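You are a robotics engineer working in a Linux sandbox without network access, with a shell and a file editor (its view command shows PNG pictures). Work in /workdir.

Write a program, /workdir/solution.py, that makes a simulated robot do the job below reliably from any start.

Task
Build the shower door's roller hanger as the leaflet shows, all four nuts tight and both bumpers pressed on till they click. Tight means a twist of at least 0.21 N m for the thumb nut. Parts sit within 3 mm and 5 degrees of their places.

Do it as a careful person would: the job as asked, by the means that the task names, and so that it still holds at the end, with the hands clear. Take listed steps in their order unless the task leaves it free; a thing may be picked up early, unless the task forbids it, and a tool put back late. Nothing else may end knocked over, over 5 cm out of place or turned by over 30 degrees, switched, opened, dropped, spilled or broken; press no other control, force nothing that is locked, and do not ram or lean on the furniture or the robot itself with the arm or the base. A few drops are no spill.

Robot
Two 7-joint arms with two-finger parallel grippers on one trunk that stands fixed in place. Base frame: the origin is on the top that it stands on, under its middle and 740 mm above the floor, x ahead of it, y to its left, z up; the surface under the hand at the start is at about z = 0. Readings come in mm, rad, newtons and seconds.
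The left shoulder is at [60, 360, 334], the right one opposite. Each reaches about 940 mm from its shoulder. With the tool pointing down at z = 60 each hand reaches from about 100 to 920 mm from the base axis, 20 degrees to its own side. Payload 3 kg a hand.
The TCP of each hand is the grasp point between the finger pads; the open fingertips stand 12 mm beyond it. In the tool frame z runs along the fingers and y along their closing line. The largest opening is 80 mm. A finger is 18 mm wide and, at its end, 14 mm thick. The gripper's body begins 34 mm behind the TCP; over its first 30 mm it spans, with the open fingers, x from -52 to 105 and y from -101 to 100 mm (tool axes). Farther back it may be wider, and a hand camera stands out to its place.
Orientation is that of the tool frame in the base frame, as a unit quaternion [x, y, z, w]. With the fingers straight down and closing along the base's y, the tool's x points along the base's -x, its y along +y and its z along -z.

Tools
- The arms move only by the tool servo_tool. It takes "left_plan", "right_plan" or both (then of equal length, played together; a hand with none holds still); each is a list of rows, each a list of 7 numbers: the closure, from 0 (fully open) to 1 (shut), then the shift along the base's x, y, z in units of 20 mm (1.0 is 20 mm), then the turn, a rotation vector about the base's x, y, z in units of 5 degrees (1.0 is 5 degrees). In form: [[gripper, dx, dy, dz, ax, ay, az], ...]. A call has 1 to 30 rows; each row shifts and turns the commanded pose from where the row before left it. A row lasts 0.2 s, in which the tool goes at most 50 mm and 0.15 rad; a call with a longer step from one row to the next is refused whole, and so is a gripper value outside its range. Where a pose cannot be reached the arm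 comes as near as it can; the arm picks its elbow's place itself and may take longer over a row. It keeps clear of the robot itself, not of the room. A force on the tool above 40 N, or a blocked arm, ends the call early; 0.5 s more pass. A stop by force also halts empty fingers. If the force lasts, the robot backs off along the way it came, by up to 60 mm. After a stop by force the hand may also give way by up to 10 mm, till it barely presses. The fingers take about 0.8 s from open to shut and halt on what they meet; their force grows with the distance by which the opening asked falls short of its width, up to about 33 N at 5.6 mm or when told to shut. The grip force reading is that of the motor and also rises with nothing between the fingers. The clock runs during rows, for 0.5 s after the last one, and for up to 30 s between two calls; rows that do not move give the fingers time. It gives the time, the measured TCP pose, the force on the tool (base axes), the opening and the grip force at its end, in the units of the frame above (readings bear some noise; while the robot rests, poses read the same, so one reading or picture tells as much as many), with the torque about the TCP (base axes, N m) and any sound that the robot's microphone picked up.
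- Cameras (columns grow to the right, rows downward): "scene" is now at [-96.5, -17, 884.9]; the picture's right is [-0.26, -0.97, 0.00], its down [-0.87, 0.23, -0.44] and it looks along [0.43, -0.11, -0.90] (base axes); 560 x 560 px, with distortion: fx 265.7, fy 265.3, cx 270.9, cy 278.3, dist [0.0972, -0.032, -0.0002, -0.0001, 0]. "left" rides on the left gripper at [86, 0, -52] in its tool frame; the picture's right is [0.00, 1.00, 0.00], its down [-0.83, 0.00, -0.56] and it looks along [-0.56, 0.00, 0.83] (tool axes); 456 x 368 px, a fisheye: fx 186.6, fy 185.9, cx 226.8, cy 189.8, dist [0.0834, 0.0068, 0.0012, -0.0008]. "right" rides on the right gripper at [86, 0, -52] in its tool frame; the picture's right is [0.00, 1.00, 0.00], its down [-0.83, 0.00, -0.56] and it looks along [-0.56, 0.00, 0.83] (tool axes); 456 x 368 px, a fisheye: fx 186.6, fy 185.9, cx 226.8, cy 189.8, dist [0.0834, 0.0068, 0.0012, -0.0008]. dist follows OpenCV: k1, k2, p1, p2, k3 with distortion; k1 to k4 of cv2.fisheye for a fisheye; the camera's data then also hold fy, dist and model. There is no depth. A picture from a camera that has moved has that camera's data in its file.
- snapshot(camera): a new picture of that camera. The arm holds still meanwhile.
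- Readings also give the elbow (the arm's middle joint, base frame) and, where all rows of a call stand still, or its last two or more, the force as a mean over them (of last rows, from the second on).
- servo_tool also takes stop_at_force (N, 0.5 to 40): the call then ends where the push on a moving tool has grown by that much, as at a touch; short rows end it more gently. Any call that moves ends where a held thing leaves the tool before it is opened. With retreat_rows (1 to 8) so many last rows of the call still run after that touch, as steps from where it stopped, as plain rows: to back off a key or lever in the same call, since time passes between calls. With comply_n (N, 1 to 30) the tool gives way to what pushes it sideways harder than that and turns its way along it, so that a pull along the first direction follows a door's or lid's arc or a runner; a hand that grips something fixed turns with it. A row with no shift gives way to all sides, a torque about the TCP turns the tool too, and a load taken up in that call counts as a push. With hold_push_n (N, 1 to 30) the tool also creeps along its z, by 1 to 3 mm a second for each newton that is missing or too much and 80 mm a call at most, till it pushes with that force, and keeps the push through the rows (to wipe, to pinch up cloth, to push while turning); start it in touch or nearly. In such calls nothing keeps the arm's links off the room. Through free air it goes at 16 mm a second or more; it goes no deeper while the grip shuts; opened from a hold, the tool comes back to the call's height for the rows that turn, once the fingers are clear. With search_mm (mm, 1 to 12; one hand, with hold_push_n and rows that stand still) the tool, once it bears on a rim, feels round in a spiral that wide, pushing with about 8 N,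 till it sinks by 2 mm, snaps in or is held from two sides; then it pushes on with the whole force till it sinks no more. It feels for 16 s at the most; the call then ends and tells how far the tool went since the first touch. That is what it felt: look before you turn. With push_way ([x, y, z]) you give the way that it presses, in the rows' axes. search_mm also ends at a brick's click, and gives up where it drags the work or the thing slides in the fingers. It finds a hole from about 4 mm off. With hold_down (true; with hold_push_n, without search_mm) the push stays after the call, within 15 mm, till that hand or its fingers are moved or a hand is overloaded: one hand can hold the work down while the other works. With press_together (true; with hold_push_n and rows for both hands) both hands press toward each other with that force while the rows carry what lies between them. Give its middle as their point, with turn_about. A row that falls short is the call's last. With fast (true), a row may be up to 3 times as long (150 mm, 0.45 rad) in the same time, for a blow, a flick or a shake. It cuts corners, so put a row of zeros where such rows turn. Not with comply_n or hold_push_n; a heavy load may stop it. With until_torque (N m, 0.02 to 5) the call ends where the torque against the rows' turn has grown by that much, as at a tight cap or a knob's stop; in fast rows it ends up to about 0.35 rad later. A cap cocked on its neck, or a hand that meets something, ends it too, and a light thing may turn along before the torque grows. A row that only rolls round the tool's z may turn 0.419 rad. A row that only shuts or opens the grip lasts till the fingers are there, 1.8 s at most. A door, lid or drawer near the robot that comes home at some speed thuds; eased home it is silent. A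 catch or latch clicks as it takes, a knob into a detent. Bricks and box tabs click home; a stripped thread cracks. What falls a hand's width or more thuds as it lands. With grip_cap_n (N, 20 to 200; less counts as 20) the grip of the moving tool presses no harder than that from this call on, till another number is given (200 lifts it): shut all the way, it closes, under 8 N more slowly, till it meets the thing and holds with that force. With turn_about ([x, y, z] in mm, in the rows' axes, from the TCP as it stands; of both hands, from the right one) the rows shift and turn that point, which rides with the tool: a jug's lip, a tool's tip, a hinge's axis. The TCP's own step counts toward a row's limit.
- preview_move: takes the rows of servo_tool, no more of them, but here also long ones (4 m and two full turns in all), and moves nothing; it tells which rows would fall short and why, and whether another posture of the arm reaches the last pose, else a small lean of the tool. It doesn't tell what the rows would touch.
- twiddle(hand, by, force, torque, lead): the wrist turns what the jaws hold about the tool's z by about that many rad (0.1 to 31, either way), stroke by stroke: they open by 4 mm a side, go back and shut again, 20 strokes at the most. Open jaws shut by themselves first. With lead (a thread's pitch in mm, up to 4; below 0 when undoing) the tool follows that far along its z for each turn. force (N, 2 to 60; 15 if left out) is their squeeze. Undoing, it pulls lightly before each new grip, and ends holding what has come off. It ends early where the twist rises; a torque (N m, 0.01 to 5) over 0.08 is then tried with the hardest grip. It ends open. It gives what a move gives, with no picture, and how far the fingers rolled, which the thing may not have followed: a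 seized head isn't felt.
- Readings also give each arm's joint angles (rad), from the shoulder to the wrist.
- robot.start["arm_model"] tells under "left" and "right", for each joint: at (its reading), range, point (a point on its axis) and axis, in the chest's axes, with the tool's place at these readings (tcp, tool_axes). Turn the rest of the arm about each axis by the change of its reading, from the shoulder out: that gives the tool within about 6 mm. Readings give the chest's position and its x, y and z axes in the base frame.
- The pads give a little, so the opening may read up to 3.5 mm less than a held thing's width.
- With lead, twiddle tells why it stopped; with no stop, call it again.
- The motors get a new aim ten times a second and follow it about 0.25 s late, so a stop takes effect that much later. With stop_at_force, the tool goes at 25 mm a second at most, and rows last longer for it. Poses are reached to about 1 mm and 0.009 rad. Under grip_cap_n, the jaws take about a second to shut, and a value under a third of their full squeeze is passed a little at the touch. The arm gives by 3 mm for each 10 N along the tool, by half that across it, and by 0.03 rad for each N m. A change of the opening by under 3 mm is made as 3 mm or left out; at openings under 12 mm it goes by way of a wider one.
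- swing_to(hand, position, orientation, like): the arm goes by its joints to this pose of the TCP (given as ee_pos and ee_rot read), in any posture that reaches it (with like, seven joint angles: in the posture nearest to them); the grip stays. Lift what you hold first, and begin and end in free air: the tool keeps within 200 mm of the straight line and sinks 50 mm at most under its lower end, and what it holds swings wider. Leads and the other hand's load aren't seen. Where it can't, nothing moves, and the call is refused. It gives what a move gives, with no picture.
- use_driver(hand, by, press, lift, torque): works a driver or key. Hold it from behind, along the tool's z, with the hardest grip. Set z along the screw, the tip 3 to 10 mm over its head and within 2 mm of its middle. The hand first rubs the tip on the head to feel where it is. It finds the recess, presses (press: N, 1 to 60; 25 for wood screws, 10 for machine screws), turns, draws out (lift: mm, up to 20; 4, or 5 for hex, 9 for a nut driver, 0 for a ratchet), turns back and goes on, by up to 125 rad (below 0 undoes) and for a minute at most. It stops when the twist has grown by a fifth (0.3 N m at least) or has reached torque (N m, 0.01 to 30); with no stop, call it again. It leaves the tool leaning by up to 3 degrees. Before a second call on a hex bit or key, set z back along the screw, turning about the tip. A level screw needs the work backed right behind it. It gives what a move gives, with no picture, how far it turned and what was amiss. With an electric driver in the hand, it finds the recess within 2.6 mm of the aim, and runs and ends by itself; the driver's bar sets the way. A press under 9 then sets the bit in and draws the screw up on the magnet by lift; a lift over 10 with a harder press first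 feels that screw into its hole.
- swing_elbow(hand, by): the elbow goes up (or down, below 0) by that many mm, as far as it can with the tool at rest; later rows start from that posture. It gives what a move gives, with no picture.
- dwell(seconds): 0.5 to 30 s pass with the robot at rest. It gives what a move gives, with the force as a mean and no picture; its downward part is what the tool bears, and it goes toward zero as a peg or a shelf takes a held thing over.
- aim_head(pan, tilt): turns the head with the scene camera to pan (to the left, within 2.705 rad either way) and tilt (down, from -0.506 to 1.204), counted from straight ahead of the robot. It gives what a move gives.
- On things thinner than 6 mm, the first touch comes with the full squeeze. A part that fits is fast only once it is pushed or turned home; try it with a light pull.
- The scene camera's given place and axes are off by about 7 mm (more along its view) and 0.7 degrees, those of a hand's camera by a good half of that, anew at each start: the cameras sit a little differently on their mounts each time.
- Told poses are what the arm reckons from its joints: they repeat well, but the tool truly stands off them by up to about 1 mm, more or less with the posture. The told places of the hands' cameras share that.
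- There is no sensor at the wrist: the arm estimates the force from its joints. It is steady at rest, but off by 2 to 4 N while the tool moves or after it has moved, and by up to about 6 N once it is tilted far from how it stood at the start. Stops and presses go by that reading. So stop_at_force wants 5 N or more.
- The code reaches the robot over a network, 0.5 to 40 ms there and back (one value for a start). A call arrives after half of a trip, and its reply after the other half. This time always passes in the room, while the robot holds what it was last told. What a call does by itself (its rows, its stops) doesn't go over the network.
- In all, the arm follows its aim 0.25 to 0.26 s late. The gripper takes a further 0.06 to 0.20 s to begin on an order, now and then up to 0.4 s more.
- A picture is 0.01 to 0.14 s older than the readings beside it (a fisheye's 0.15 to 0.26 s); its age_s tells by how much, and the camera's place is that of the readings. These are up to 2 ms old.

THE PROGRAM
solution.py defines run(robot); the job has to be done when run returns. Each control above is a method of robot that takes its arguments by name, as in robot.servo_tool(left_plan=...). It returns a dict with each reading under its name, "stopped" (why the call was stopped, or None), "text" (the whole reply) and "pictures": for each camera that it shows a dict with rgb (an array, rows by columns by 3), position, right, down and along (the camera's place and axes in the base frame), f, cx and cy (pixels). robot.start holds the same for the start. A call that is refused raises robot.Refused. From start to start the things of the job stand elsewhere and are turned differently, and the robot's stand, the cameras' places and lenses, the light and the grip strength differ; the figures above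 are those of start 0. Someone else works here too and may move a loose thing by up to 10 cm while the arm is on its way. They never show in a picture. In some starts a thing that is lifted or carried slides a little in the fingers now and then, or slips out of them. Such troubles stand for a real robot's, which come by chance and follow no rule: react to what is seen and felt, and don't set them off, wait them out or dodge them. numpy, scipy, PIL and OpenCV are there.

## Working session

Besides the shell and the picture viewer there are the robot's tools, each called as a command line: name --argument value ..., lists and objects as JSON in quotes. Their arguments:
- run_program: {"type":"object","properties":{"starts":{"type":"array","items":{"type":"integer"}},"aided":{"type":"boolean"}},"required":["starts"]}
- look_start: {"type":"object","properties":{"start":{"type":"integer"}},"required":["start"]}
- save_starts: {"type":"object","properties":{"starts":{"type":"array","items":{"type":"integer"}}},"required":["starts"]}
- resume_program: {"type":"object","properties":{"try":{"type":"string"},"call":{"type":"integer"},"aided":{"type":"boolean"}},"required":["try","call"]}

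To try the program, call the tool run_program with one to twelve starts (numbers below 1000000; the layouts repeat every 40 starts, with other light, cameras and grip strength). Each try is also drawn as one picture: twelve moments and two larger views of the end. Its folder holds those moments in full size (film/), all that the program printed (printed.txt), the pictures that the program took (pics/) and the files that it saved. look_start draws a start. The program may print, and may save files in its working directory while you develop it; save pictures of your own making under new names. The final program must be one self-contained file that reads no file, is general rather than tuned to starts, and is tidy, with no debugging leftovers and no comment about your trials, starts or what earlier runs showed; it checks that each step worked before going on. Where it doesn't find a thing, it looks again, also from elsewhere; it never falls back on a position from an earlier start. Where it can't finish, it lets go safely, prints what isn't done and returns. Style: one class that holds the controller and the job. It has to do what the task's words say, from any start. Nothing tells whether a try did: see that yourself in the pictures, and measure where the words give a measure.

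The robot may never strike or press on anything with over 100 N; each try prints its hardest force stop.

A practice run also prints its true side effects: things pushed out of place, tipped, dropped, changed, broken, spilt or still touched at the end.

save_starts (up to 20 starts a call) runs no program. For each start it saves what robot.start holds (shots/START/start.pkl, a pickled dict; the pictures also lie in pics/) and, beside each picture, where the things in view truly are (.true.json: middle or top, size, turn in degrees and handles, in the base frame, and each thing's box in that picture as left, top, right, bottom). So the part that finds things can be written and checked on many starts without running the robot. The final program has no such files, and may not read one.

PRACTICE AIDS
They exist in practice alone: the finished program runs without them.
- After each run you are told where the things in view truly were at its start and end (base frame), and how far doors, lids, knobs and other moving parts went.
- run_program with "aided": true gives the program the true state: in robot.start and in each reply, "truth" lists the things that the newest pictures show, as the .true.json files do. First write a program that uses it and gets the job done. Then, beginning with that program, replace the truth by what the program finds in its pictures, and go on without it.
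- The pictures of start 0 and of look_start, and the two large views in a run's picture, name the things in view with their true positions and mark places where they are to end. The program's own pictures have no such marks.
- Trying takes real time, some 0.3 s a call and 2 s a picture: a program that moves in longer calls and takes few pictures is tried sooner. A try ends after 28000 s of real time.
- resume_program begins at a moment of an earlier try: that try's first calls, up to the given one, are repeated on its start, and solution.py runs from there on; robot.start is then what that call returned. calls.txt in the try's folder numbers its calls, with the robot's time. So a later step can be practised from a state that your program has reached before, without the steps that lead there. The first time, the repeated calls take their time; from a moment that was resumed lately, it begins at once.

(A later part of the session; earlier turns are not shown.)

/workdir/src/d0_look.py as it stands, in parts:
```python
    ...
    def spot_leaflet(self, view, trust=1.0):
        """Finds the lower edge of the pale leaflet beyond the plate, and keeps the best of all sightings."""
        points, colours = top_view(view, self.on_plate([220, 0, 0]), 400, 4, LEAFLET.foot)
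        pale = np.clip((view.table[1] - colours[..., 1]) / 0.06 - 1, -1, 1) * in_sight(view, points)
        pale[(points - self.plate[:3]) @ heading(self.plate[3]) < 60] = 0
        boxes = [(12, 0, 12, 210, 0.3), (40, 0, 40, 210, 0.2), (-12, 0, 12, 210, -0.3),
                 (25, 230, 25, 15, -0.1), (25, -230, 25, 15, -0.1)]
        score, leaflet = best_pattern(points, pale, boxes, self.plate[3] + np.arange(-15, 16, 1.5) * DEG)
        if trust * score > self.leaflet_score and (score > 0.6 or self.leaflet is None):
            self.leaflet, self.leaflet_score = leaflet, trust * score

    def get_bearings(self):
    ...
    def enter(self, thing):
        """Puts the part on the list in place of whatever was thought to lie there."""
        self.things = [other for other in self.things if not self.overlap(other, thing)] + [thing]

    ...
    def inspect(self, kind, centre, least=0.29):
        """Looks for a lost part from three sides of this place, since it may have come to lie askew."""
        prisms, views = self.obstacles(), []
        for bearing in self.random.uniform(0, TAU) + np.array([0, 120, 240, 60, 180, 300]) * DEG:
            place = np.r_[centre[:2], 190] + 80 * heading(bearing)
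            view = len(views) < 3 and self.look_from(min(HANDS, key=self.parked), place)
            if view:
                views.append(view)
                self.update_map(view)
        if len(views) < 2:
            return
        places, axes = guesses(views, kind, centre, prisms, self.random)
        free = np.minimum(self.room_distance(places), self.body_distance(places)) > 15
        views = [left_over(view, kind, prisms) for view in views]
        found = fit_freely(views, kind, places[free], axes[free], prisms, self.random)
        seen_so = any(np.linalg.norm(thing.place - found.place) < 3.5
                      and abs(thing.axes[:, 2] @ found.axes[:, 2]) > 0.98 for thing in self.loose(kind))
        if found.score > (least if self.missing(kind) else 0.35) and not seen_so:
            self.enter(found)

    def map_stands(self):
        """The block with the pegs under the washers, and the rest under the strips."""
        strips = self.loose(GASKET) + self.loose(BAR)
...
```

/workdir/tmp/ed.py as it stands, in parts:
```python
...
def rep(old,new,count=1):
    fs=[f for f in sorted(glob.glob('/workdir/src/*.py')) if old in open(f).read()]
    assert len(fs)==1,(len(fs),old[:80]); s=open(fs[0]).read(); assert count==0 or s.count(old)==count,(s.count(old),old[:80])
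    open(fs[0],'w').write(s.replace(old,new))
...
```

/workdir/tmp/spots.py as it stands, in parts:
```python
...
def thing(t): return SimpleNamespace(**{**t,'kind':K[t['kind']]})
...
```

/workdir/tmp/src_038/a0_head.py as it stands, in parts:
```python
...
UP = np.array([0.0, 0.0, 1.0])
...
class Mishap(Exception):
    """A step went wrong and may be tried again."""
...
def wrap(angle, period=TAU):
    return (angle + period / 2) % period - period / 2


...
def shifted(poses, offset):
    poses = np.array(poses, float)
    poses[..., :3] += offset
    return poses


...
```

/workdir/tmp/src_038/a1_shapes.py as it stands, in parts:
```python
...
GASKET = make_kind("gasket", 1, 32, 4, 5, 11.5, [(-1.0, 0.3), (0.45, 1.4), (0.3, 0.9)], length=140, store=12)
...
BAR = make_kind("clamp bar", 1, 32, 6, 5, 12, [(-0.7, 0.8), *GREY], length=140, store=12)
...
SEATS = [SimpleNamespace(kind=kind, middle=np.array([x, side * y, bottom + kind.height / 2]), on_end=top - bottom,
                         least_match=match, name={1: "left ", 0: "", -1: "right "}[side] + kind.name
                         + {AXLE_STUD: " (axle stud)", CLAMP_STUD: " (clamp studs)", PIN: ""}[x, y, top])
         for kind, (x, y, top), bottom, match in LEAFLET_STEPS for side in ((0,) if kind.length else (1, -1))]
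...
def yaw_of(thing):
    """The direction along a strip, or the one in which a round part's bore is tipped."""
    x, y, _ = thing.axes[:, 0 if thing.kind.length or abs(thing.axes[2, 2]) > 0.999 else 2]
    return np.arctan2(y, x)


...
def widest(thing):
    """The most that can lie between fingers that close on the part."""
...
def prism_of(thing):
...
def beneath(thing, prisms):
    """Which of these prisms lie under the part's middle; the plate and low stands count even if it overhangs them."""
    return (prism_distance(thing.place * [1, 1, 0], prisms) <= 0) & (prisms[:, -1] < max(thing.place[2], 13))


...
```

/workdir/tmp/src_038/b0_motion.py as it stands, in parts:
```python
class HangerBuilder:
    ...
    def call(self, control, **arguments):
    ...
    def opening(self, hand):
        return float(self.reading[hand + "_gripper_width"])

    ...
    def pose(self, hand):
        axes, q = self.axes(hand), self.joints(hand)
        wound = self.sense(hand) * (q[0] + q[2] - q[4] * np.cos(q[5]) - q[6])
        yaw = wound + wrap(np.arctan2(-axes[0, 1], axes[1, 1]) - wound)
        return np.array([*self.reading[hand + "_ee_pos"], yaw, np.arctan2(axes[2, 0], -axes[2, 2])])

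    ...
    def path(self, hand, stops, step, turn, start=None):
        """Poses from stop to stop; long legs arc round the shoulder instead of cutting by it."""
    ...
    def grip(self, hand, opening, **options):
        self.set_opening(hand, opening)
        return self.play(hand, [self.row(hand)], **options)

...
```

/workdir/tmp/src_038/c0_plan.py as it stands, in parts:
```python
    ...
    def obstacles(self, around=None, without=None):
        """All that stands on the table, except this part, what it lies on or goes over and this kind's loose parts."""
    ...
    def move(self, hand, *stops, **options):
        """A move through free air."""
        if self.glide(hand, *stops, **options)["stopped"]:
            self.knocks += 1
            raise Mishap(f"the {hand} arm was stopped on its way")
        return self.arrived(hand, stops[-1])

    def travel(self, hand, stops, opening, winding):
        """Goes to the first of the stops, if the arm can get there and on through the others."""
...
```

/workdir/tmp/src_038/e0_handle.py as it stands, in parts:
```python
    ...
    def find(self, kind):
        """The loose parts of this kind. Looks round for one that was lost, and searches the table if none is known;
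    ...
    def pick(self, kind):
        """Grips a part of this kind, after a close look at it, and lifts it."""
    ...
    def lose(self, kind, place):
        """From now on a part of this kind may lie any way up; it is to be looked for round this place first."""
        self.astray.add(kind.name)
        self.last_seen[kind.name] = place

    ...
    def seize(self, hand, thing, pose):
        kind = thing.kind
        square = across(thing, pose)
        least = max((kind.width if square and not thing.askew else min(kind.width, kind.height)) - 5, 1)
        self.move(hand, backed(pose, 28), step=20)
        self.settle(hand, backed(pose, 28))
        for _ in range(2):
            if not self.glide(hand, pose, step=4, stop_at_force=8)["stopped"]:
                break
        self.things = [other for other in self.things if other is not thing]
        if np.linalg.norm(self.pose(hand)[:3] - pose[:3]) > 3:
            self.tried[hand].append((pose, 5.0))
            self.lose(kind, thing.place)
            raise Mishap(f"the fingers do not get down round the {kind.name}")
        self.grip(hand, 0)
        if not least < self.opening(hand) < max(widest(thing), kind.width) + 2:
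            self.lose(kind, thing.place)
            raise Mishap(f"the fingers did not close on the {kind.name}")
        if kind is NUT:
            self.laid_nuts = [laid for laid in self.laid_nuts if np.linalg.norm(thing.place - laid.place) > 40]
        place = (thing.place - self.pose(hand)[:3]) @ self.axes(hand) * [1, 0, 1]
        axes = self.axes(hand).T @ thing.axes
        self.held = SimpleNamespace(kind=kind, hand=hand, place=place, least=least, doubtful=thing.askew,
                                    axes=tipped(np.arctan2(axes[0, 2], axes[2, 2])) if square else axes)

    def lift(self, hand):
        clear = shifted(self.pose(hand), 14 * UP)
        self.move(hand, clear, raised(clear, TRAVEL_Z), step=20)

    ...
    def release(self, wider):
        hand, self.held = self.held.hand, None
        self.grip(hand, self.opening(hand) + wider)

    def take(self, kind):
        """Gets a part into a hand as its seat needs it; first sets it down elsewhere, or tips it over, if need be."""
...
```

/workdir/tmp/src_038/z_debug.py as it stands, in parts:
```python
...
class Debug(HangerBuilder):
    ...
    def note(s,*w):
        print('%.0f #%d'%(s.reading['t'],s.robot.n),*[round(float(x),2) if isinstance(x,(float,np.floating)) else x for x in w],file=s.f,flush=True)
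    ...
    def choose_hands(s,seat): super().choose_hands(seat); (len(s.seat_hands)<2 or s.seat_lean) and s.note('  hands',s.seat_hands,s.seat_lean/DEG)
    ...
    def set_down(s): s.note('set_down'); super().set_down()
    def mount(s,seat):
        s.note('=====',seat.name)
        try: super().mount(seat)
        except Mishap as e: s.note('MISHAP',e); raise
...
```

View /workdir/tmp/sheet.png

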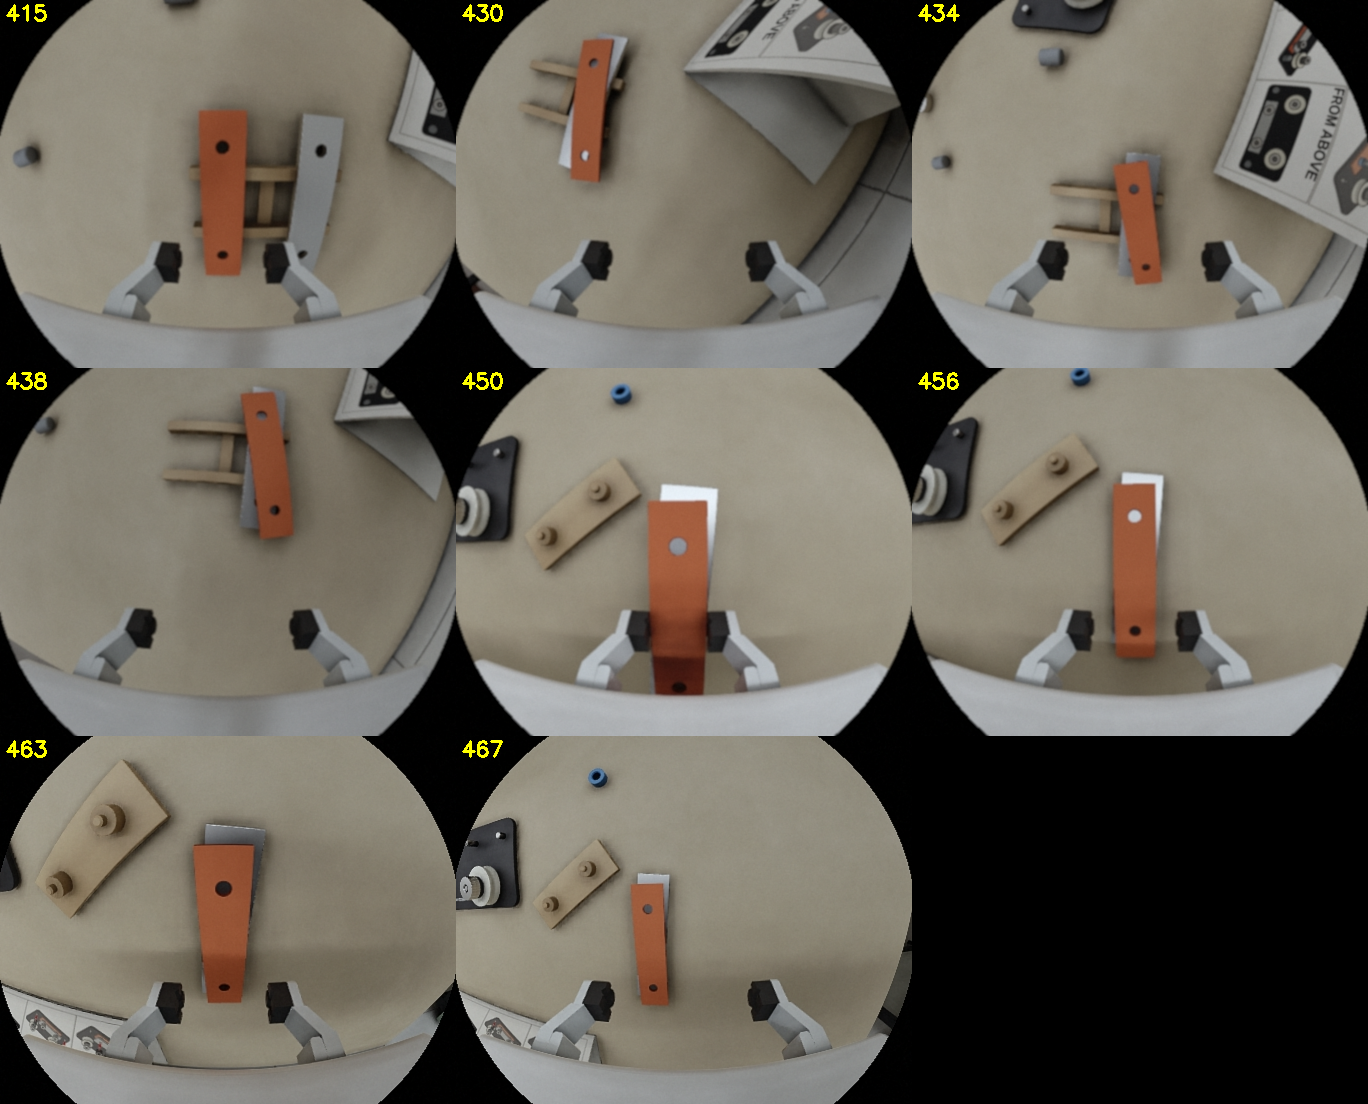

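```bash
cd /workdir; sed -n 410,492p runs/038_start226/calls.txt | tr '\n' ';'; cat src/a1_shapes.py; sed -n 140,281p src/a2_vision.py
```

```text
410 615.9 s servo_tool;411 621.0 s servo_tool;412 621.1 s preview_move;413 624.4 s servo_tool;414 625.5 s dwell;415 625.5 s snapshot;416 627.0 s servo_tool;417 627.9 s servo_tool;418 628.9 s servo_tool;419 629.8 s servo_tool;420 631.7 s servo_tool;421 632.7 s servo_tool;422 634.0 s servo_tool;423 634.3 s preview_move;424 637.5 s servo_tool;425 638.5 s servo_tool;426 639.4 s servo_tool;427 639.5 s preview_move;428 641.4 s servo_tool;429 642.5 s dwell;430 642.5 s snapshot;431 643.2 s preview_move;432 645.1 s servo_tool;433 646.1 s dwell;434 646.1 s snapshot;435 647.2 s preview_move;436 649.6 s servo_tool;437 650.7 s dwell;438 650.7 s snapshot;439 665.0 s preview_move;440 666.5 s servo_tool;441 667.3 s servo_tool;442 668.2 s servo_tool;443 670.9 s servo_tool;444 672.5 s servo_tool;445 673.9 s servo_tool;446 674.1 s preview_move;447 680.7 s servo_tool;448 683.6 s servo_tool;449 684.6 s dwell;450 684.6 s snapshot;451 685.8 s servo_tool;452 687.9 s servo_tool;453 689.0 s servo_tool;454 690.1 s servo_tool;455 691.2 s dwell;456 691.2 s snapshot;457 691.9 s preview_move;458 698.5 s servo_tool;459 699.8 s servo_tool;460 699.8 s preview_move;461 706.0 s servo_tool;462 707.0 s dwell;463 707.0 s snapshot;464 707.9 s preview_move;465 709.4 s servo_tool;466 710.4 s dwell;467 710.5 s snapshot;468 711.5 s preview_move;469 713.2 s servo_tool;470 714.2 s dwell;471 714.3 s snapshot;472 715.2 s preview_move;473 716.9 s servo_tool;474 717.9 s dwell;475 718.0 s snapshot;476 735.2 s preview_move;477 737.5 s servo_tool;478 738.3 s servo_tool;479 739.2 s servo_tool;480 740.1 s servo_tool;481 741.1 s servo_tool;482 743.0 s servo_tool;483 744.1 s servo_tool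;484 745.1 s servo_tool;485 746.4 s servo_tool;486 747.4 s servo_tool;487 747.4 s preview_move;488 750.0 s servo_tool;489 751.0 s dwell;490 751.0 s snapshot;491 751.9 s preview_move;492 755.9 s servo_tool;# ---------------------------------------------------------------------- the parts and their seats

def rim(half, corner, spacing):
    """Points round a rectangle with rounded corners (or a circle), and their outward normals."""
    inner = np.array(half) - corner
    count = 4 * int(np.ceil(max(corner * TAU / spacing, 16) / 4)) if corner else 0
    normals = [heading(TAU * (k + 0.5) / count)[:2] for k in range(count)]
    points = [np.sign(normal) * inner + corner * normal for normal in normals]
    for normal in np.array([[1, 0], [-1, 0], [0, 1], [0, -1]]):
        count = int(2 * inner @ np.abs(normal[::-1]) / spacing)
        points += [normal * half + normal[::-1] * inner * (2 * (k + 0.5) / count - 1) for k in range(count)]
        normals += [normal] * count
    return np.c_[points, np.zeros(len(points))], np.c_[normals, np.zeros(len(normals))]


def circle(radius):
    return rim((radius, radius), radius, 3.0)


def make_kind(name, count, width, height, hole, grip, tint, rings=None, hub=None, length=0, blind=False, store=0.0):
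    """A kind of part, with its edges about its middle; z runs along its bore and x along a strip.

    grip: the TCP's height above its bottom. tint: ranges of brightness, warmth and redness against the table's.
    rings: (radius, height) of its round edges if it is no plain cylinder. store: how high it lies at first."""
    half = (length / 2 or width / 2, width / 2)
    holes_at = (-45, 45) if length else (0,)
    rings, edges = np.array(rings or [(width / 2, 0), (width / 2, height)], float), []
    taper = np.arctan2(rings[-2, 0] - rings[-1, 0], rings[-1, 1] - rings[-2, 1])
    for radius, z in rings:
        points, normals = rim(half, 0, 4.0) if length else circle(radius)
        edges.append((points + UP * z, normals, normals, np.full(len(points), 1 if z else -1)))
    for radius in filter(None, (hole, hub)):
        points, normals = circle(radius)
        edges += [(points + [x, 0, z], normals, 0 * normals, np.full(len(points), 1 if z else -1))
                  for x in holes_at for z in ((0,) if blind else (0, height))]
    points, outward, sides, ends = map(np.concatenate, zip(*edges))
    flanks = [(side * width / 2, z - height / 2) for z in np.arange(3, height - 2, 2.5)
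              for side in (1, -1) if not length]
    return SimpleNamespace(name=name, count=count, width=width, height=height, hole=hole, grip=grip, store=store,
                           tint=np.array(tint).T, length=length, holes_at=holes_at, blind=blind,
                           one_way=bool(taper > 0), radius=rings[:, 0].max(), rings=rings - [0, height / 2],
                           on_side=tipped(TAU / 4 + taper), points=points - UP * height / 2,
                           tangents=np.cross(UP, outward), sides=sides, ends=ends,
                           flanks=np.array(flanks).reshape(-1, 2))


GREY = [(-0.4, -0.07), (-0.16, 0.02)]
BUSH = make_kind("bush", 2, 15, 20, 4.6, 20, [(-1.2, 0.7), (0.22, 1.3), (-0.03, 0.3)], [(11, 0), (11, 3), (7.5, 20)])
ROLLER = make_kind("roller", 2, 50, 16, 8, 14, [(-0.15, 0.9), *GREY], hub=13)
WASHER = make_kind("washer", 2, 27, 5, 4.5, 12.5, [(-2.6, -0.55), (-0.4, 0.15), (-0.15, 0.12)], store=18)
NUT = make_kind("nut", 4, 28, 12, 4.7, 16, [(-0.6, 0.9), *GREY])
GASKET = make_kind("gasket", 1, 32, 4, 5, 11.5, [(-1.0, 0.3), (0.45, 1.4), (0.3, 0.9)], length=140, store=12)
SLEEVE = make_kind("sleeve", 2, 18, 10, 4.6, 13, [(-1.3, 0.3), (-1.5, -0.4), (-0.8, -0.17)])
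BAR = make_kind("clamp bar", 1, 32, 6, 5, 12, [(-0.7, 0.8), *GREY], length=140, store=12)
BUMPER = make_kind("bumper", 2, 18, 22, 4.3, 19, [(-1.1, 0.1), *GREY], [(9, 0), (8, 21.6)], blind=True)
KINDS = (GASKET, BAR, ROLLER, WASHER, BUSH, SLEEVE, NUT, BUMPER)

AXLE_STUD, CLAMP_STUD, PIN = (26, 70, 44), (-33, 45, 39), (-33, 103, 18)
# The part, its stud (x, y, top), the height of its seat and how well a picture must match for it to count as there.
LEAFLET_STEPS = [(BUSH, AXLE_STUD, 8, 0.33), (ROLLER, AXLE_STUD, 11, 0.4), (WASHER, AXLE_STUD, 28, 0.46),
                 (NUT, AXLE_STUD, 33, 0.39), (GASKET, CLAMP_STUD, 8, 0.4), (SLEEVE, CLAMP_STUD, 12, 0.37),
                 (BAR, CLAMP_STUD, 22, 0.45), (NUT, CLAMP_STUD, 28, 0.3), (BUMPER, PIN, 8, 0.4)]
SEATS = [SimpleNamespace(kind=kind, middle=np.array([x, side * y, bottom + kind.height / 2]), on_end=top - bottom,
                         least_match=match, name={1: "left ", 0: "", -1: "right "}[side] + kind.name
                         + {AXLE_STUD: " (axle stud)", CLAMP_STUD: " (clamp studs)", PIN: ""}[x, y, top])
         for kind, (x, y, top), bottom, match in LEAFLET_STEPS for side in ((0,) if kind.length else (1, -1))]


def make_thing(kind, place, axes, score=0.0, askew=False):
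    """A part as it is thought to lie. It is askew if it leans on something or lies on top of another."""
    return SimpleNamespace(kind=kind, place=place, axes=axes, score=score, askew=askew,
                           distance=np.inf, sure_of_ends=0.0)


def sided(kind):
    """Whether the part has a right way up. A nut's two faces look alike, but its thread catches from one only."""
    return kind.one_way or kind is NUT


def steady_within(kind, on_side):
    """How far askew the part may be let go and still come to rest on its end, or on its side."""
    on_end = np.arctan2(kind.rings[0, 0], kind.height / 2)
    return 0.6 * (TAU / 4 - on_end if on_side else on_end)


def standing(thing):
    return abs(thing.axes[2, 2]) > 0.7


def upright(thing):
    return standing(thing) and not thing.askew and (thing.axes[2, 2] > 0 or not sided(thing.kind))


def half_height(kind, axes):
    """How far the part reaches below its middle when it is turned like this."""
    return -np.min(axes[..., 2, :] @ kind.points.T, -1)


def yaw_of(thing):
    """The direction along a strip, or the one in which a round part's bore is tipped."""
    x, y, _ = thing.axes[:, 0 if thing.kind.length or abs(thing.axes[2, 2]) > 0.999 else 2]
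    return np.arctan2(y, x)


def across(thing, poses):
    """Whether the fingers close square to the part's bore in these poses."""
    return np.abs(tool_axes(poses)[..., 1] @ thing.axes[:, 2]) < 0.2


def widest(thing):
    """The most that can lie between fingers that close on the part."""
    kind = thing.kind
    if kind.length:
        return np.ptp(kind.points @ thing.axes.T @ heading(yaw_of(thing) + TAU / 4))
    if upright(thing):
        return kind.width
    return 2 * kind.radius if standing(thing) and not thing.askew else np.hypot(2 * kind.radius, kind.height)


def prism_of(thing):
    kind = thing.kind
    heights = thing.place[2] + half_height(kind, -thing.axes), thing.place[2] - half_height(kind, thing.axes)
    if kind.length:
        return prism(thing.place, yaw_of(thing), (kind.length / 2, widest(thing) / 2), 0, *heights)
    if standing(thing):
        return prism(thing.place, 0, (0, 0), kind.radius, *heights)
    return prism(thing.place, yaw_of(thing), (kind.height / 2, kind.radius), 0, *heights)


def beneath(thing, prisms):
    """Which of these prisms lie under the part's middle; the plate and low stands count even if it overhangs them."""
    return (prism_distance(thing.place * [1, 1, 0], prisms) <= 0) & (prisms[:, -1] < max(thing.place[2], 13))


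def spheres_of(thing):
    """Spheres that cover the part."""
    along = np.linspace(-60, 60, 7) if thing.kind.length else np.zeros(1)
    radius = np.hypot(thing.kind.radius, thing.kind.height / 2) + 2
    return np.c_[thing.place + np.outer(along, thing.axes[:, 0]), np.full(len(along), radius)]


    reach = int(max(np.hypot(abs(box[0]) + box[2], abs(box[1]) + box[3]) for box in boxes) / step) + 1
    grid = np.moveaxis(np.mgrid[-reach:reach + 1, -reach:reach + 1], 0, -1) * step
    best = (-np.inf, None)
    for yaw in yaws:
        local = grid @ turned(yaw)[:2, :2]
        covers = [np.clip((box[2:4] - np.abs(local - box[:2])) / step + 0.5, 0, 1).prod(-1) for box in boxes]
        kernel = sum(box[4] * cover / cover.sum() for box, cover in zip(boxes, covers))
        scores = cv2.filter2D(feature.astype(np.float32), -1, kernel, borderType=cv2.BORDER_CONSTANT)
        if scores.max() > best[0]:
            best = (scores.max(), np.r_[points.reshape(-1, 3)[scores.argmax(), :2], yaw])
    return best


def home_in(view, kind, place, axes, slides, span, spin=UP, angles=(0.0,)):
    """Slides a part (by up to span, along the given directions) and turns it till its edges match the picture best."""
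    step = 1.3 * np.linalg.norm(place - view.place) / view.focus[0]
    count, angles = int(np.ceil(span / step)), np.array(angles)
    angle_step = np.ptp(angles) / max(len(angles) - 1, 1)
    for _ in range(4):
        places = place + np.indices([2 * count + 1] * len(slides)).reshape(len(slides), -1).T @ slides * step
        places -= count * step * np.sum(slides, 0)
        turns = Rotation.from_rotvec(angles[:, None] * spin).as_matrix() @ axes
        scores = np.array([edge_match(view, kind, places, turn) for turn in turns])
        best_turn, best_place = np.unravel_index(scores.argmax(), scores.shape)
        place, axes = places[best_place], turns[best_turn]
        step, count, angle_step = step / 2.5, 2, angle_step / 2.5
        angles = np.unique(np.arange(-2, 3) * angle_step)
    return make_thing(kind, place, axes, score=scores.max())


def tinted(colours, kind):
    return np.all((colours > kind.tint[0]) & (colours < kind.tint[1]), -1)


def bare(colours):
    """Which of these colours are the table's own, lit or in shadow."""
    return np.all(np.abs(colours - [-0.15, 0.04, 0.01]) < [0.5, 0.11, 0.05], -1)


def colours_at(view, points):
    return sample(view.colour, project(view, points)) - view.table


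def skin(thing):
    """Points on the part's upper side."""
    kind = thing.kind
    if kind.length:
        return thing.place + rim((60, 10), 0, 10)[0] @ thing.axes.T + UP * kind.height / 2
    if standing(thing):
        return thing.place + circle((kind.width / 2 + kind.hole) / 2)[0] + UP * kind.height / 2
    return thing.place + np.outer(np.linspace(-0.3, 0.3, 5), thing.axes[:, 2] * kind.height) + UP * kind.width / 2


def hole_depth(view, thing):
    """How much darker the hole in the end that faces the camera is than its border, and how squarely that end faces."""
    kind = thing.kind
    facing = thing.axes[:, 2] @ unit(view.place - thing.place)
    holes = thing.place + np.array([[x, 0, np.sign(facing) * kind.height / 2] for x in kind.holes_at]) @ thing.axes.T
    middle, border = (colours_at(view, holes[:, None] + circle(radius)[0] @ thing.axes.T)[..., 0]
                      for radius in (kind.hole / 3, kind.hole + 2.5))
    return np.max(np.median(border, 1) - np.median(middle, 1)), facing


def blobs(view, kind, centre, reach, height):
    """Places (x, y, yaw) on this level where a patch of the part's colour and size stands out."""
    points, colours = top_view(view, centre, int(reach + kind.length / 2) // 2 * 2 + 30, 2, height)
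    like = tinted(colours - view.table, kind).astype(np.float32)
    if kind.length:
        boxes = [(0, 0, 70, 16, 1.0), (0, 23, 70, 5, -0.35), (0, -23, 70, 5, -0.35),
                 (77, 0, 5, 16, -0.15), (-77, 0, 5, 16, -0.15)]
        score, place = best_pattern(points[::2, ::2], like[::2, ::2], boxes, np.arange(0, 180, 4) * DEG)
        return [place] if score > 0.5 else []
    distance = 2 * np.hypot(*np.mgrid[-22:23, -22:23])
    inner, outer = distance < kind.radius, np.abs(distance - kind.radius - 10) < 4
    scores = cv2.filter2D(like, -1, inner / inner.sum() - outer / outer.sum())
    scores = cv2.GaussianBlur(scores, (0, 0), 1.2)
    peaks = (scores > 0.3) & (scores == cv2.dilate(scores, np.ones((9, 9), np.uint8)))
    return [np.r_[point[:2], 0] for point in points[peaks]]


def left_over(view, kind, prisms):
    """The view with only those edges that border on the part's colour and are no outline of these known things."""
    kept = cv2.dilate(tinted(view.colour - view.table, kind).astype(np.uint8), np.ones((5, 5), np.uint8))
    for x, y, yaw, half_x, half_y, radius, bottom, top in prisms:
        border = rim((half_x + radius, half_y + radius), radius, 4)[0] @ turned(yaw).T
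        pixels = project(view, np.vstack([border + [x, y, bottom], border + [x, y, top]]))
        solid = np.zeros_like(kept)
        cv2.fillConvexPoly(solid, np.round(cv2.convexHull(pixels.astype(np.float32)) * 16).astype(np.int32), 1, shift=4)
        kept &= 1 - cv2.morphologyEx(solid, cv2.MORPH_GRADIENT, np.ones((5, 5), np.uint8))
    return SimpleNamespace(**{**vars(view), "edges": view.edges * kept[..., None]})


def guesses(views, kind, centre, prisms, random):
    """Places and axes worth trying round this centre: level on top of whatever is there, and slanted through pairs
    of points that have the part's colour in all views."""
    level = top_view(views[0], centre, 150, 2, 0)[0].reshape(-1, 3)
    level[:, 2] = np.max((prism_distance(level, prisms) < 0) * prisms[:, -1], 1) + kind.height / 2
    cloud = centre * [1, 1, 0] + random.uniform([-170, -170, 0], [170, 170, 60], (250000, 3))
    for view in views:
        cloud = cloud[tinted(colours_at(view, cloud), kind) | ~in_sight(view, cloud)]
    seen_twice = np.sum([in_sight(view, cloud) for view in views], 0) > 1
    cloud = cloud[seen_twice & (prism_distance(cloud, prisms).min(1) > 0)]
    ends = cloud[random.integers(max(len(cloud), 1), size=(2, 10 ** 6 * bool(len(cloud))))]
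    spans = np.linalg.norm(ends[0] - ends[1], axis=1) / (kind.length or 2 * kind.radius)
    ends = ends[:, (spans > 0.6) & (spans < 1.05)][:, :30000]
    along = unit(ends[0] - ends[1])
    aside = unit(np.cross(random.normal(size=along.shape), along))
    return (np.vstack([level, ends.mean(0)]),
            np.vstack([np.tile(np.eye(3), (len(level), 1, 1)), np.stack([along, aside, np.cross(along, aside)], -1)]))


def fit_freely(views, kind, places, axes, prisms, random):
    """The pose at any height and slant that matches all views best. Of these guesses ever fewer are kept,
    and each is shaken ever more gently. A dark washer on its edge looks like any streak, so it must match better."""
    def rate(views, places, axes):
        if len(places) > 2000:
            return np.r_[rate(views, places[:2000], axes[:2000]), rate(views, places[2000:], axes[2000:])]
        inside = places[:, None] + core @ axes.swapaxes(1, 2)
        sunk = np.maximum(1 - prism_distance(inside, prisms).min((1, 2)), half_height(kind, axes) - places[:, 2] - 2)
        slant = np.linalg.norm(axes[:, :2, 2], axis=1) * (kind is WASHER)
        match = np.mean([edge_match(view, kind, places, axes) for view in views], 0)
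        return match - 0.05 * np.maximum(sunk, 0) - 0.2 * slant

    core = rim((60, 12), 0, 20)[0] if kind.length else circle(0.4 * kind.width)[0][::2]
    blurred = [SimpleNamespace(**{**vars(view), "edges": cv2.GaussianBlur(view.edges, (0, 0), 1.2)}) for view in views]
    scores = rate(blurred, places, axes)
    levers = np.array([kind.radius, *[kind.length / 2 or kind.radius] * 2])
    for count, shake in zip(np.geomspace(400, 4, 14).astype(int), np.geomspace(2.5, 0.25, 14)):
        best, tries = np.argsort(-scores)[:count], min(4000 // count, 150)
        jolts = shake * random.normal(size=(len(best), tries, 6)) * (np.arange(tries) > 0)[:, None]
        places = (places[best, None] + jolts[..., :3]).reshape(-1, 3)
        turns = Rotation.from_rotvec((jolts[..., 3:] / levers).reshape(-1, 3)).as_matrix()
        axes = np.repeat(axes[best], tries, 0) @ turns
        scores = rate(blurred if shake > 1 else views, places, axes)
        best = scores.reshape(-1, tries).argmax(1) + tries * np.arange(len(best))
        places, axes, scores = places[best], axes[best], scores[best]
    place, axes = places[scores.argmax()], axes[scores.argmax()]
    if axes[2, 2] <= 0 and not kind.one_way:
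        axes = axes @ UPSIDE_DOWN
    return make_thing(kind, place, axes, scores.max(), askew=True)
```

```bash
cd /workdir; cat mk.sh; grep -h -A1 "seize.*\(gasket\|clamp bar\)" runs/03[0-4]*/log.txt 2>/dev/null | grep width | awk '{print $4}' | sort -n | tr '\n' ' ' | cut -c1-900; echo
python3 - <<'E'
import sys; sys.path.insert(0,'tmp')
from ed import *
rep('''        """Finds the lower edge of the pale leaflet beyond the plate, and keeps the best of all sightings."""''',
'''        """Finds the lower edge of the pale leaflet beyond the plate, and keeps the best of all sightings.
        A pale edge far from a good sighting is something else."""''')
rep('''        if trust * score > self.leaflet_score and (score > 0.6 or self.leaflet is None):
            self.leaflet, self.leaflet_score = leaflet, trust * score
''','''        plausible = self.leaflet_score < 0.42 or np.linalg.norm((leaflet - self.leaflet)[:2]) < 120
        if self.leaflet is None or plausible and score > 0.6 and trust * score > self.leaflet_score:
            self.leaflet, self.leaflet_score = leaflet, trust * score
''')
rep('''        """Looks for a lost part from three sides of this place, since it may have come to lie askew."""
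        prisms, views = self.obstacles(), []
''','''        """Looks for a lost part from three sides of this place, since it may have come to lie askew.
        A known part that it has come to lie on stays on the list."""
        prisms, views = self.obstacles(), []
        others = [thing for thing in self.things if thing.kind is not kind]
''')
rep('''            self.enter(found)

    def map_stands''','''            self.enter(found)
            self.things += [thing for thing in others if beneath(found, prism_of(thing)[None])[0]]

    def map_stands''')
rep('''        self.grip(hand, 0)
        if not least < self.opening(hand) < max(widest(thing), kind.width) + 2:
''','''        most = max(widest(thing), kind.width) + 2
        self.grip(hand, 0)
        for _ in range(3):
            if thing.askew and self.opening(hand) >= most:
                self.regrip_higher(hand)
        if not least < self.opening(hand) < most:
''')
rep('''    def lift(self, hand):''','''    def regrip_higher(self, hand):
        """Frees the fingers of whatever lies under the part."""
        self.grip(hand, self.opening(hand) + 10)
        self.move(hand, shifted(self.pose(hand), 1.3 * UP), still=1)
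        self.grip(hand, 0)

    def lift(self, hand):''')
E
cat tmp/ed.py
```

```text
#!/bin/bash
# mk.sh [final]
export LC_ALL=C; cd /workdir
if [ "$1" = final ]; then cat src/[a-y]*.py > solution.py; else cat src/[a-z]*.py > solution.py; fi
python3 -m pyflakes solution.py 2>/dev/null | head; python3 -c "import solution" && wc -l solution.py

import glob
def rep(old,new,count=1):
    fs=[f for f in sorted(glob.glob('/workdir/src/*.py')) if old in open(f).read()]
    assert len(fs)==1,(len(fs),old[:80]); s=open(fs[0]).read(); assert count==0 or s.count(old)==count,(s.count(old),old[:80])
    open(fs[0],'w').write(s.replace(old,new))
def func(name,new):
    """replace a whole def (method or function), with its decorator"""
    import re
    hit=[]
    for f in sorted(glob.glob('/workdir/src/[a-y]*.py')):
        s=open(f).read(); m=re.search(r'^(( *)@staticmethod\n)?( *)def '+name+r'\(',s,re.M)
        if m: hit.append((f,s,m))
    assert len(hit)==1,(name,len(hit)); f,s,m=hit[0]; ind=len(m.group(3))
    lines=s[m.end():].split('\n'); n=1
    while n<len(lines) and (not lines[n].strip() or len(lines[n])-len(lines[n].lstrip())>ind): n+=1
    while not lines[n-1].strip(): n-=1
    rest='\n'.join(lines[n:])
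    open(f,'w').write(s[:m.start()]+(new.strip('\n')+'\n'+rest if new.strip() else rest.lstrip('\n')))
```

```bash
cd /workdir; cp src/z_debug.py tmp/z_debug_keep.py; python3 - <<'E'
s=open('/workdir/src/z_debug.py').read()
s=s.replace('''    def mount(s,seat):
        s.note('=====',seat.name)
''','''    rounds=0
    def regrip_higher(s,h):
        s.note('  REGRIP',s.opening(h),s.pose(h)[2]); super().regrip_higher(h)
    def stack(s,seat):
        s.choose_hands(seat)
        if s.rounds==2 and not getattr(s,'moved',0):
            s.take(GASKET); s.set_down(); s.pick(BAR); s.moved=1; s.set_down()
        s.take(GASKET); h=s.held.hand
        bar=s.find(BAR)[0]; s.rounds+=1
        for _ in range(8):
            p=s.pose(h); p[:2]=bar.place[:2]+s.rng.normal(size=2)*4; p[2]=65; p[3]+=wrap(yaw_of(bar)-p[3],np.pi)+s.rng.normal()*0.07
            if s.travel(h,[p],s.opening(h),False): break
        s.note('TESTSTACK',s.rounds,bar.place,s.pose(h)); s.release(20); s.call('dwell',seconds=1); s.lose(GASKET,s.pose(h)[:3]); raise Mishap('test stack')
    def mount(s,seat):
        i=[x.name for x in SEATS].index(seat.name)
        if i!=8: return
        if s.rounds<3: s.stack(seat)
        s.note('=====',seat.name)
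''')
open('/workdir/src/z_debug.py','w').write(s)
E
./mk.sh
```

```text
2036 solution.py
```

run_program --starts '[26,3]' --aided true

```text
start 26: the program ran to its end; ended at 816 s after 466 calls; force stops 0; side effects: none; picture: runs/039_start26/film.png
truly, at the start (base frame, mm): gasket strip middle [401.0, -556.0, 14.0], turned -80.0 degrees; clamp bar middle [470.0, -544.0, 15.0], turned -80.0 degrees; axle bush middle [365.0, 43.0, 10.0], turned -20.0 degrees; door roller middle [184.0, 18.0, 8.0], turned 48.0 degrees; thick washer middle [352.0, -22.0, 21.0], turned -56.0 degrees; pane sleeve middle [89.0, -231.0, 5.0], turned 63.0 degrees; axle bush middle [424.0, 54.0, 10.0], turned 152.0 degrees; door roller middle [561.0, 28.0, 8.0], turned 99.0 degrees; thick washer middle [386.0, -71.0, 21.0], turned -56.0 degrees; pane sleeve middle [254.0, -14.0, 5.0], turned 45.0 degrees; thumb nut middle [461.0, -229.0, 6.0], turned 125.0 degrees; end bumper middle [342.0, -401.0, 9.0], turned 10.0 degrees; thumb nut middle [176.0, -294.0, 6.0], turned 165.0 degrees; thumb nut middle [284.0, -550.0, 6.0], turned -98.0 degrees; end bumper middle [198.0, -544.0, 9.0], turned 18.0 degrees; plate rest middle [436.0, -550.0, 6.0], turned -80.0 degrees
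truly, at the end (base frame, mm): gasket strip middle [277.0, 76.0, 8.0], turned 68.0 degrees; clamp bar middle [280.0, 80.0, 3.0], turned 60.0 degrees; axle bush middle [365.0, 43.0, 10.0], turned -20.0 degrees; door roller middle [184.0, 18.0, 8.0], turned 48.0 degrees; thick washer middle [352.0, -22.0, 21.0], turned -56.0 degrees; pane sleeve middle [89.0, -231.0, 5.0], turned 63.0 degrees; axle bush middle [424.0, 54.0, 10.0], turned 152.0 degrees; door roller middle [561.0, 28.0, 8.0], turned 99.0 degrees; thick washer middle [386.0, -71.0, 21.0], turned -56.0 degrees; pane sleeve middle [254.0, -14.0, 5.0], turned 45.0 degrees; thumb nut middle [461.0, -229.0, 6.0], turned 125.0 degrees; thumb nut middle [141.0, -469.0, 6.0], turned 87.0 degrees; end bumper middle [342.0, -401.0, 9.0], turned 10.0 degrees; thumb nut middle [176.0, -294.0, 6.0], turned 165.0 degrees; thumb nut middle [284.0, -550.0, 6.0], turned -98.0 degrees; end bumper middle [198.0, -544.0, 9.0], turned 18.0 degrees
Trouble: test stack.
Trouble: test stack.
Trouble: test stack.
Trouble: the fingers did not close on the gasket.
Trouble: the fingers did not close on the gasket.
Trouble: the fingers did not close on the gasket.
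Trouble: the fingers did not close on the gasket.
Trouble: the fingers did not close on the gasket.
Trouble: the fingers did not close on the gasket.
Trouble: the fingers did not close on the gasket.
Trouble: the fingers did not close on the gasket.
Trouble: the fingers did not close on the gasket.
Trouble: the fingers did not close on the gasket.
Trouble: the fingers did not close on the gasket.
Giving up: a step failed again and again. Not done: gasket (clamp studs), left sleeve (clamp studs), right sleeve (clamp studs), clamp bar (clamp studs), left nut (clamp studs), right nut (clamp studs), left bumper, right bumper.
t 816.3 calls 466 previews 98 looks 66 cpu 288

start 3: the program ran to its end; ended at 464 s after 294 calls; force stops 0; side effects: none; picture: runs/039_start3/film.png
truly, at the start (base frame, mm): gasket strip middle [344.0, -148.0, 14.0], turned -118.0 degrees; clamp bar middle [406.0, -181.0, 15.0], turned -118.0 degrees; axle bush middle [383.0, 274.0, 10.0], turned 143.0 degrees; door roller middle [75.0, 85.0, 8.0], turned 134.0 degrees; thick washer middle [264.0, 388.0, 21.0], turned -58.0 degrees; pane sleeve middle [413.0, 498.0, 5.0], turned -76.0 degrees; axle bush middle [170.0, 136.0, 10.0], turned -73.0 degrees; door roller middle [317.0, 573.0, 8.0], turned 54.0 degrees; thick washer middle [295.0, 337.0, 21.0], turned -58.0 degrees; pane sleeve middle [202.0, 248.0, 5.0], turned 145.0 degrees; thumb nut middle [254.0, -90.0, 6.0], turned -7.0 degrees; thumb nut middle [156.0, 29.0, 6.0], turned -71.0 degrees; end bumper middle [449.0, -77.0, 9.0], turned -94.0 degrees; thumb nut middle [261.0, -242.0, 6.0], turned 71.0 degrees; thumb nut middle [396.0, 50.0, 6.0], turned -119.0 degrees; end bumper middle [120.0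, -68.0, 9.0], turned -96.0 degrees
truly, at the end (base frame, mm): gasket strip middle [247.0, 100.0, 10.0], turned -90.0 degrees; clamp bar middle [480.0, 400.0, 3.0], turned -120.0 degrees; axle bush middle [383.0, 274.0, 10.0], turned 143.0 degrees; door roller middle [75.0, 85.0, 8.0], turned 134.0 degrees; thick washer middle [264.0, 388.0, 21.0], turned -58.0 degrees; pane sleeve middle [413.0, 498.0, 5.0], turned -76.0 degrees; axle bush middle [170.0, 136.0, 10.0], turned -73.0 degrees; thick washer middle [295.0, 337.0, 21.0], turned -58.0 degrees; pane sleeve middle [202.0, 248.0, 5.0], turned 145.0 degrees; thumb nut middle [254.0, -90.0, 6.0], turned -7.0 degrees; thumb nut middle [156.0, 29.0, 6.0], turned -71.0 degrees; end bumper middle [449.0, -77.0, 9.0], turned -94.0 degrees; thumb nut middle [261.0, -242.0, 6.0], turned 71.0 degrees; thumb nut middle [396.0, 50.0, 6.0], turned -119.0 degrees; end bumper middle [120.0, -68.0, 9.0], turned -96.0 degrees
Trouble: test stack.
Trouble: test stack.
Trouble: test stack.
The roller hanger is built.
t 463.8 calls 294 previews 69 looks 42 cpu 117
```

```bash
cd /workdir; grep -v " map \| preview" runs/039_start26/log.txt | cut -c1-220 | head -70; echo ------; grep -v " map \| preview" runs/039_start3/log.txt | cut -c1-220
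```

```text
20 #16 cal left [-0.75 -1.91 -6.16 -0.28  0.17 -0.86 -0.29] [ 328.48 -250.88   -0.     -0.  ]
64 #46 cal right [ 0.01 -2.94  2.41  0.15 -0.43  0.4  -0.14] [ 329.19 -250.14   -0.     -0.  ]
94 #66   hands ['left'] 0.0
98 #70 seize right gasket [ 400.76 -555.7    14.  ] axis [0. 0. 1.] score 0.76 yaw/lean [-80.46  15.  ] 
106 #76   width 30.8 [-2.55  0.   10.91] -0.39
108 #77 set_down
117 #82   v17 set_down in hand: truth-belief (tool) [-0.44  0.56 -0.01] tilt 1
140 #95 seize left gasket [279.18  79.46   2.  ] axis [0. 0. 1.] score 0.79 yaw/lean [0.06 0.  ] 
146 #99   width 30.8 [-0.34 -0.   10.3 ] -0.9
147 #108 TESTSTACK 1 [ 469.72 -544.     15.  ] [278.3   79.9   90.1   -0.    -0.01]
153 #112   hands ['left'] 0.0
163 #124 INSPECT v20-22 gasket true on plate [-51. 330.   2.] tilt 0 err 1.69 ('plain', '0', 0.71)
189 #128 seize left gasket [278.52  79.88   2.  ] axis [0. 0. 1.] score 0.78 yaw/lean [-180.64    0.  ] 
197 #134   width 30.8 [ 0.05  0.   11.9 ] 0.7
198 #143 TESTSTACK 2 [ 469.72 -544.     15.  ] [278.1   80.3   90.2   -3.15  -0.  ]
203 #147   hands ['left'] 0.0
215 #159 INSPECT v24-26 gasket true on plate [-51. 331.   2.] tilt 0 err 2.26 ('plain', '0', 0.74)
239 #163 seize left gasket [278.37  79.83   2.  ] axis [0. 0. 1.] score 0.78 yaw/lean [-0.76  0.  ] 
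246 #169   width 30.8 [-0.01 -0.   11.4 ] 0.2
248 #170 set_down
252 #174   v28 set_down in hand: truth-belief (tool) [-0.55  0.6  -0.6 ] tilt 0
272 #187 seize right clamp bar [ 469.3  -544.21   15.  ] axis [0. 0. 1.] score 0.61 yaw/lean [-80.44   0.  ] 
280 #193   width 31.5 [ 0.22 -0.    8.7 ] -0.3
281 #194 set_down
292 #199   v31 set_down in hand: truth-belief (tool) [0.67 0.21 0.29] tilt 1
318 #213 seize left gasket [199.89 -79.56   2.  ] axis [0. 0. 1.] score 0.79 yaw/lean [-180.16    0.  ] 
324 #216   width 30.8 [ 0.26 -0.   10.9 ] -0.3
328 #219 TESTSTACK 3 [279.72  79.84   3.  ] [276.6   75.6   65.9   -1.96   0.01]
335 #224 ===== gasket (clamp studs)
335 #224   hands ['left'] 0.0
346 #236 INSPECT v34-36 gasket true on plate [-53. 326.   8.] tilt 0 err 1.7 ('askew', '0', 0.55)
369 #238 seize left gasket [275.76  75.19   7.16] axis [ 0.01 -0.    1.  ] score 0.55 yaw/lean [-112.07   30.  ] askew
375 #243   width 0.0 None 0.06
375 #243 MISHAP the fingers did not close on the gasket
378 #246 ===== gasket (clamp studs)
378 #246   hands ['left'] 0.0
388 #258 INSPECT v37-39 gasket true on plate [-53. 326.   8.] tilt 0 err 1.63 ('askew', '0', 0.56)
409 #260 seize left gasket [275.81  75.29   7.15] axis [0. 0. 1.] score 0.56 yaw/lean [-112.06   15.  ] askew
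416 #266   width 0.0 None -0.11
416 #266 MISHAP the fingers did not close on the gasket
418 #268 ===== gasket (clamp studs)
418 #268   hands ['left'] 0.0
430 #280 INSPECT v40-42 gasket true on plate [-53. 326.   8.] tilt 0 err 1.7 ('askew', '0', 0.58)
465 #286 seize right gasket [276.04  74.89   7.15] axis [-0.  0.  1.] score 0.58 yaw/lean [ 68. -12.] askew
472 #292   width 0.0 None 0.48
472 #292 MISHAP the fingers did not close on the gasket
474 #294 ===== gasket (clamp studs)
474 #294   hands ['left'] 0.0
484 #306 INSPECT v43-45 gasket true on plate [-53. 326.   8.] tilt 0 err 1.01 ('askew', '0', 0.58)
504 #308 seize right gasket [276.31  75.79   7.28] axis [ 0.   -0.01  1.  ] score 0.58 yaw/lean [67.84 15.  ] askew
511 #314   width 0.0 None 0.69
511 #314 MISHAP the fingers did not close on the gasket
514 #316 ===== gasket (clamp studs)
514 #316   hands ['left'] 0.0
523 #328 INSPECT v46-48 gasket true on plate [-53. 326.   8.] tilt 0 err 0.66 ('askew', '1', 0.58)
542 #330 seize right gasket [276.5   76.09   7.58] axis [-0.01  0.01  1.  ] score 0.58 yaw/lean [247.76   0.  ] askew
546 #333   width 0.0 None -0.06
546 #333 MISHAP the fingers did not close on the gasket
548 #335 ===== gasket (clamp studs)
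548 #335   hands ['left'] 0.0
560 #347 INSPECT v49-51 gasket true on plate [-53. 326.   8.] tilt 0 err 0.75 ('askew', '0', 0.54)
582 #349 seize right gasket [276.3   75.96   7.73] axis [0.01 0.   1.  ] score 0.54 yaw/lean [247.7 -12. ] askew
588 #355   width 0.0 None -0.25
588 #355 MISHAP the fingers did not close on the gasket
590 #357 ===== gasket (clamp studs)
590 #357   hands ['left'] 0.0
605 #369 INSPECT v52-54 gasket true on plate [-53. 326.   8.] tilt 0 err 0.76 ('askew', '0', 0.56)
626 #371 seize right gasket [276.48  76.11   7.46] axis [0.   0.01 1.  ] score 0.56 yaw/lean [67.85 30.  ] askew
632 #377   width 0.0 None 0.59
632 #377 MISHAP the fingers did not close on the gasket
------
22 #16 cal left [-0.45  1.96  6.06 -0.18 -0.13  0.35 -0.11] [280.41  99.9   -0.    -0.  ]
103 #62 cal right [ 3.88  1.06  6.62 -0.89 -0.32  0.28 -0.24] [280.42  99.41  -0.    -0.01]
124 #70 seize left gasket [ 343.92 -147.64   14.  ] axis [0. 0. 1.] score 0.7 yaw/lean [-118.22    0.  ] 
132 #76   width 30.9 [-0.04 -0.    9.3 ] -0.2
134 #79 TESTSTACK 1 [ 405.66 -181.07   15.  ] [ 404.9  -178.     64.5    -2.07   -0.  ]
150 #95 INSPECT v15-17 gasket true on plate [ 128. -276.   20.] tilt 0 err 0.42 ('askew', '1', 0.38)
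174 #97 seize left gasket [ 404.6  -177.95   19.9 ] axis [-0.02  0.01  1.  ] score 0.38 yaw/lean [-119.23    0.  ] askew
180 #102   width 30.9 [-0.24 -0.   10.5 ] -0.8
182 #103 set_down
186 #107   v18 set_down in hand: truth-belief (tool) [ 0.11 -0.15  1.5 ] tilt 0
200 #117 seize left gasket [ 200.04 -160.06    2.  ] axis [0. 0. 1.] score 0.8 yaw/lean [-0.24  0.  ] 
208 #123   width 30.9 [-0.34 -0.   11.6 ] 0.4
213 #126 TESTSTACK 2 [ 405.66 -181.07   15.  ] [ 409.1  -182.3    65.3     1.09   -0.  ]
233 #142 INSPECT v21-23 gasket true on plate [ 132. -281.   20.] tilt 0 err 1.05 ('askew', '5', 0.46)
257 #144 seize left gasket [ 409.51 -182.09   20.13] axis [-0.07  0.04  1.  ] score 0.46 yaw/lean [-117.37   15.  ] askew
263 #150   width 30.7 [-3.24  0.   13.49] 0.71
265 #151 set_down
270 #155   v24 set_down in hand: truth-belief (tool) [-1.04 -0.08 -0.47] tilt 1
279 #165 seize left gasket [ 241.46 -160.28    2.  ] axis [0. 0. 1.] score 0.78 yaw/lean [-30.6   0. ] 
287 #171   width 30.9 [ 0.05 -0.   11.1 ] -0.1
288 #172 set_down
291 #176   v27 set_down in hand: truth-belief (tool) [ 1.09  0.61 -0.3 ] tilt 0
303 #186 seize left clamp bar [ 405.9  -180.55   15.  ] axis [0. 0. 1.] score 0.59 yaw/lean [-118.3    0. ] 
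310 #192   width 31.5 [0.26 0.   9.4 ] 0.4
312 #193 set_down
324 #198   v30 set_down in hand: truth-belief (tool) [-0.14 -0.44 -0.  ] tilt 0
353 #220 INSPECT v33-35 gasket true on plate [ -77. -260.    2.] tilt 0 err 0.21 ('plain', '0', 0.7)
380 #224 seize left gasket [ 199.76 -159.26    2.  ] axis [0. 0. 1.] score 0.78 yaw/lean [-210.16    0.  ] 
387 #230   width 30.9 [-0.02  0.   11.5 ] 0.3
389 #255 TESTSTACK 3 [479.85 399.2    3.  ] [ 199.8  -159.3    89.7    -3.67   -0.01]
393 #258 ===== gasket (clamp studs)
409 #271 INSPECT v37-39 gasket true on plate [ -78. -261.    2.] tilt 0 err 0.63 ('plain', '0', 0.79)
432 #275 seize left gasket [ 199.36 -160.77    2.  ] axis [0. 0. 1.] score 0.79 yaw/lean [-33.1   0. ] 
438 #278   width 30.9 [ 0.28  0.   11.6 ] 0.4
444 #283   v41 face_seat in hand: truth-belief (tool) [ 0.16  0.13 -0.2 ] tilt 1
460 #294 swing_to left [58.0, 388.8, 658.9] None
```

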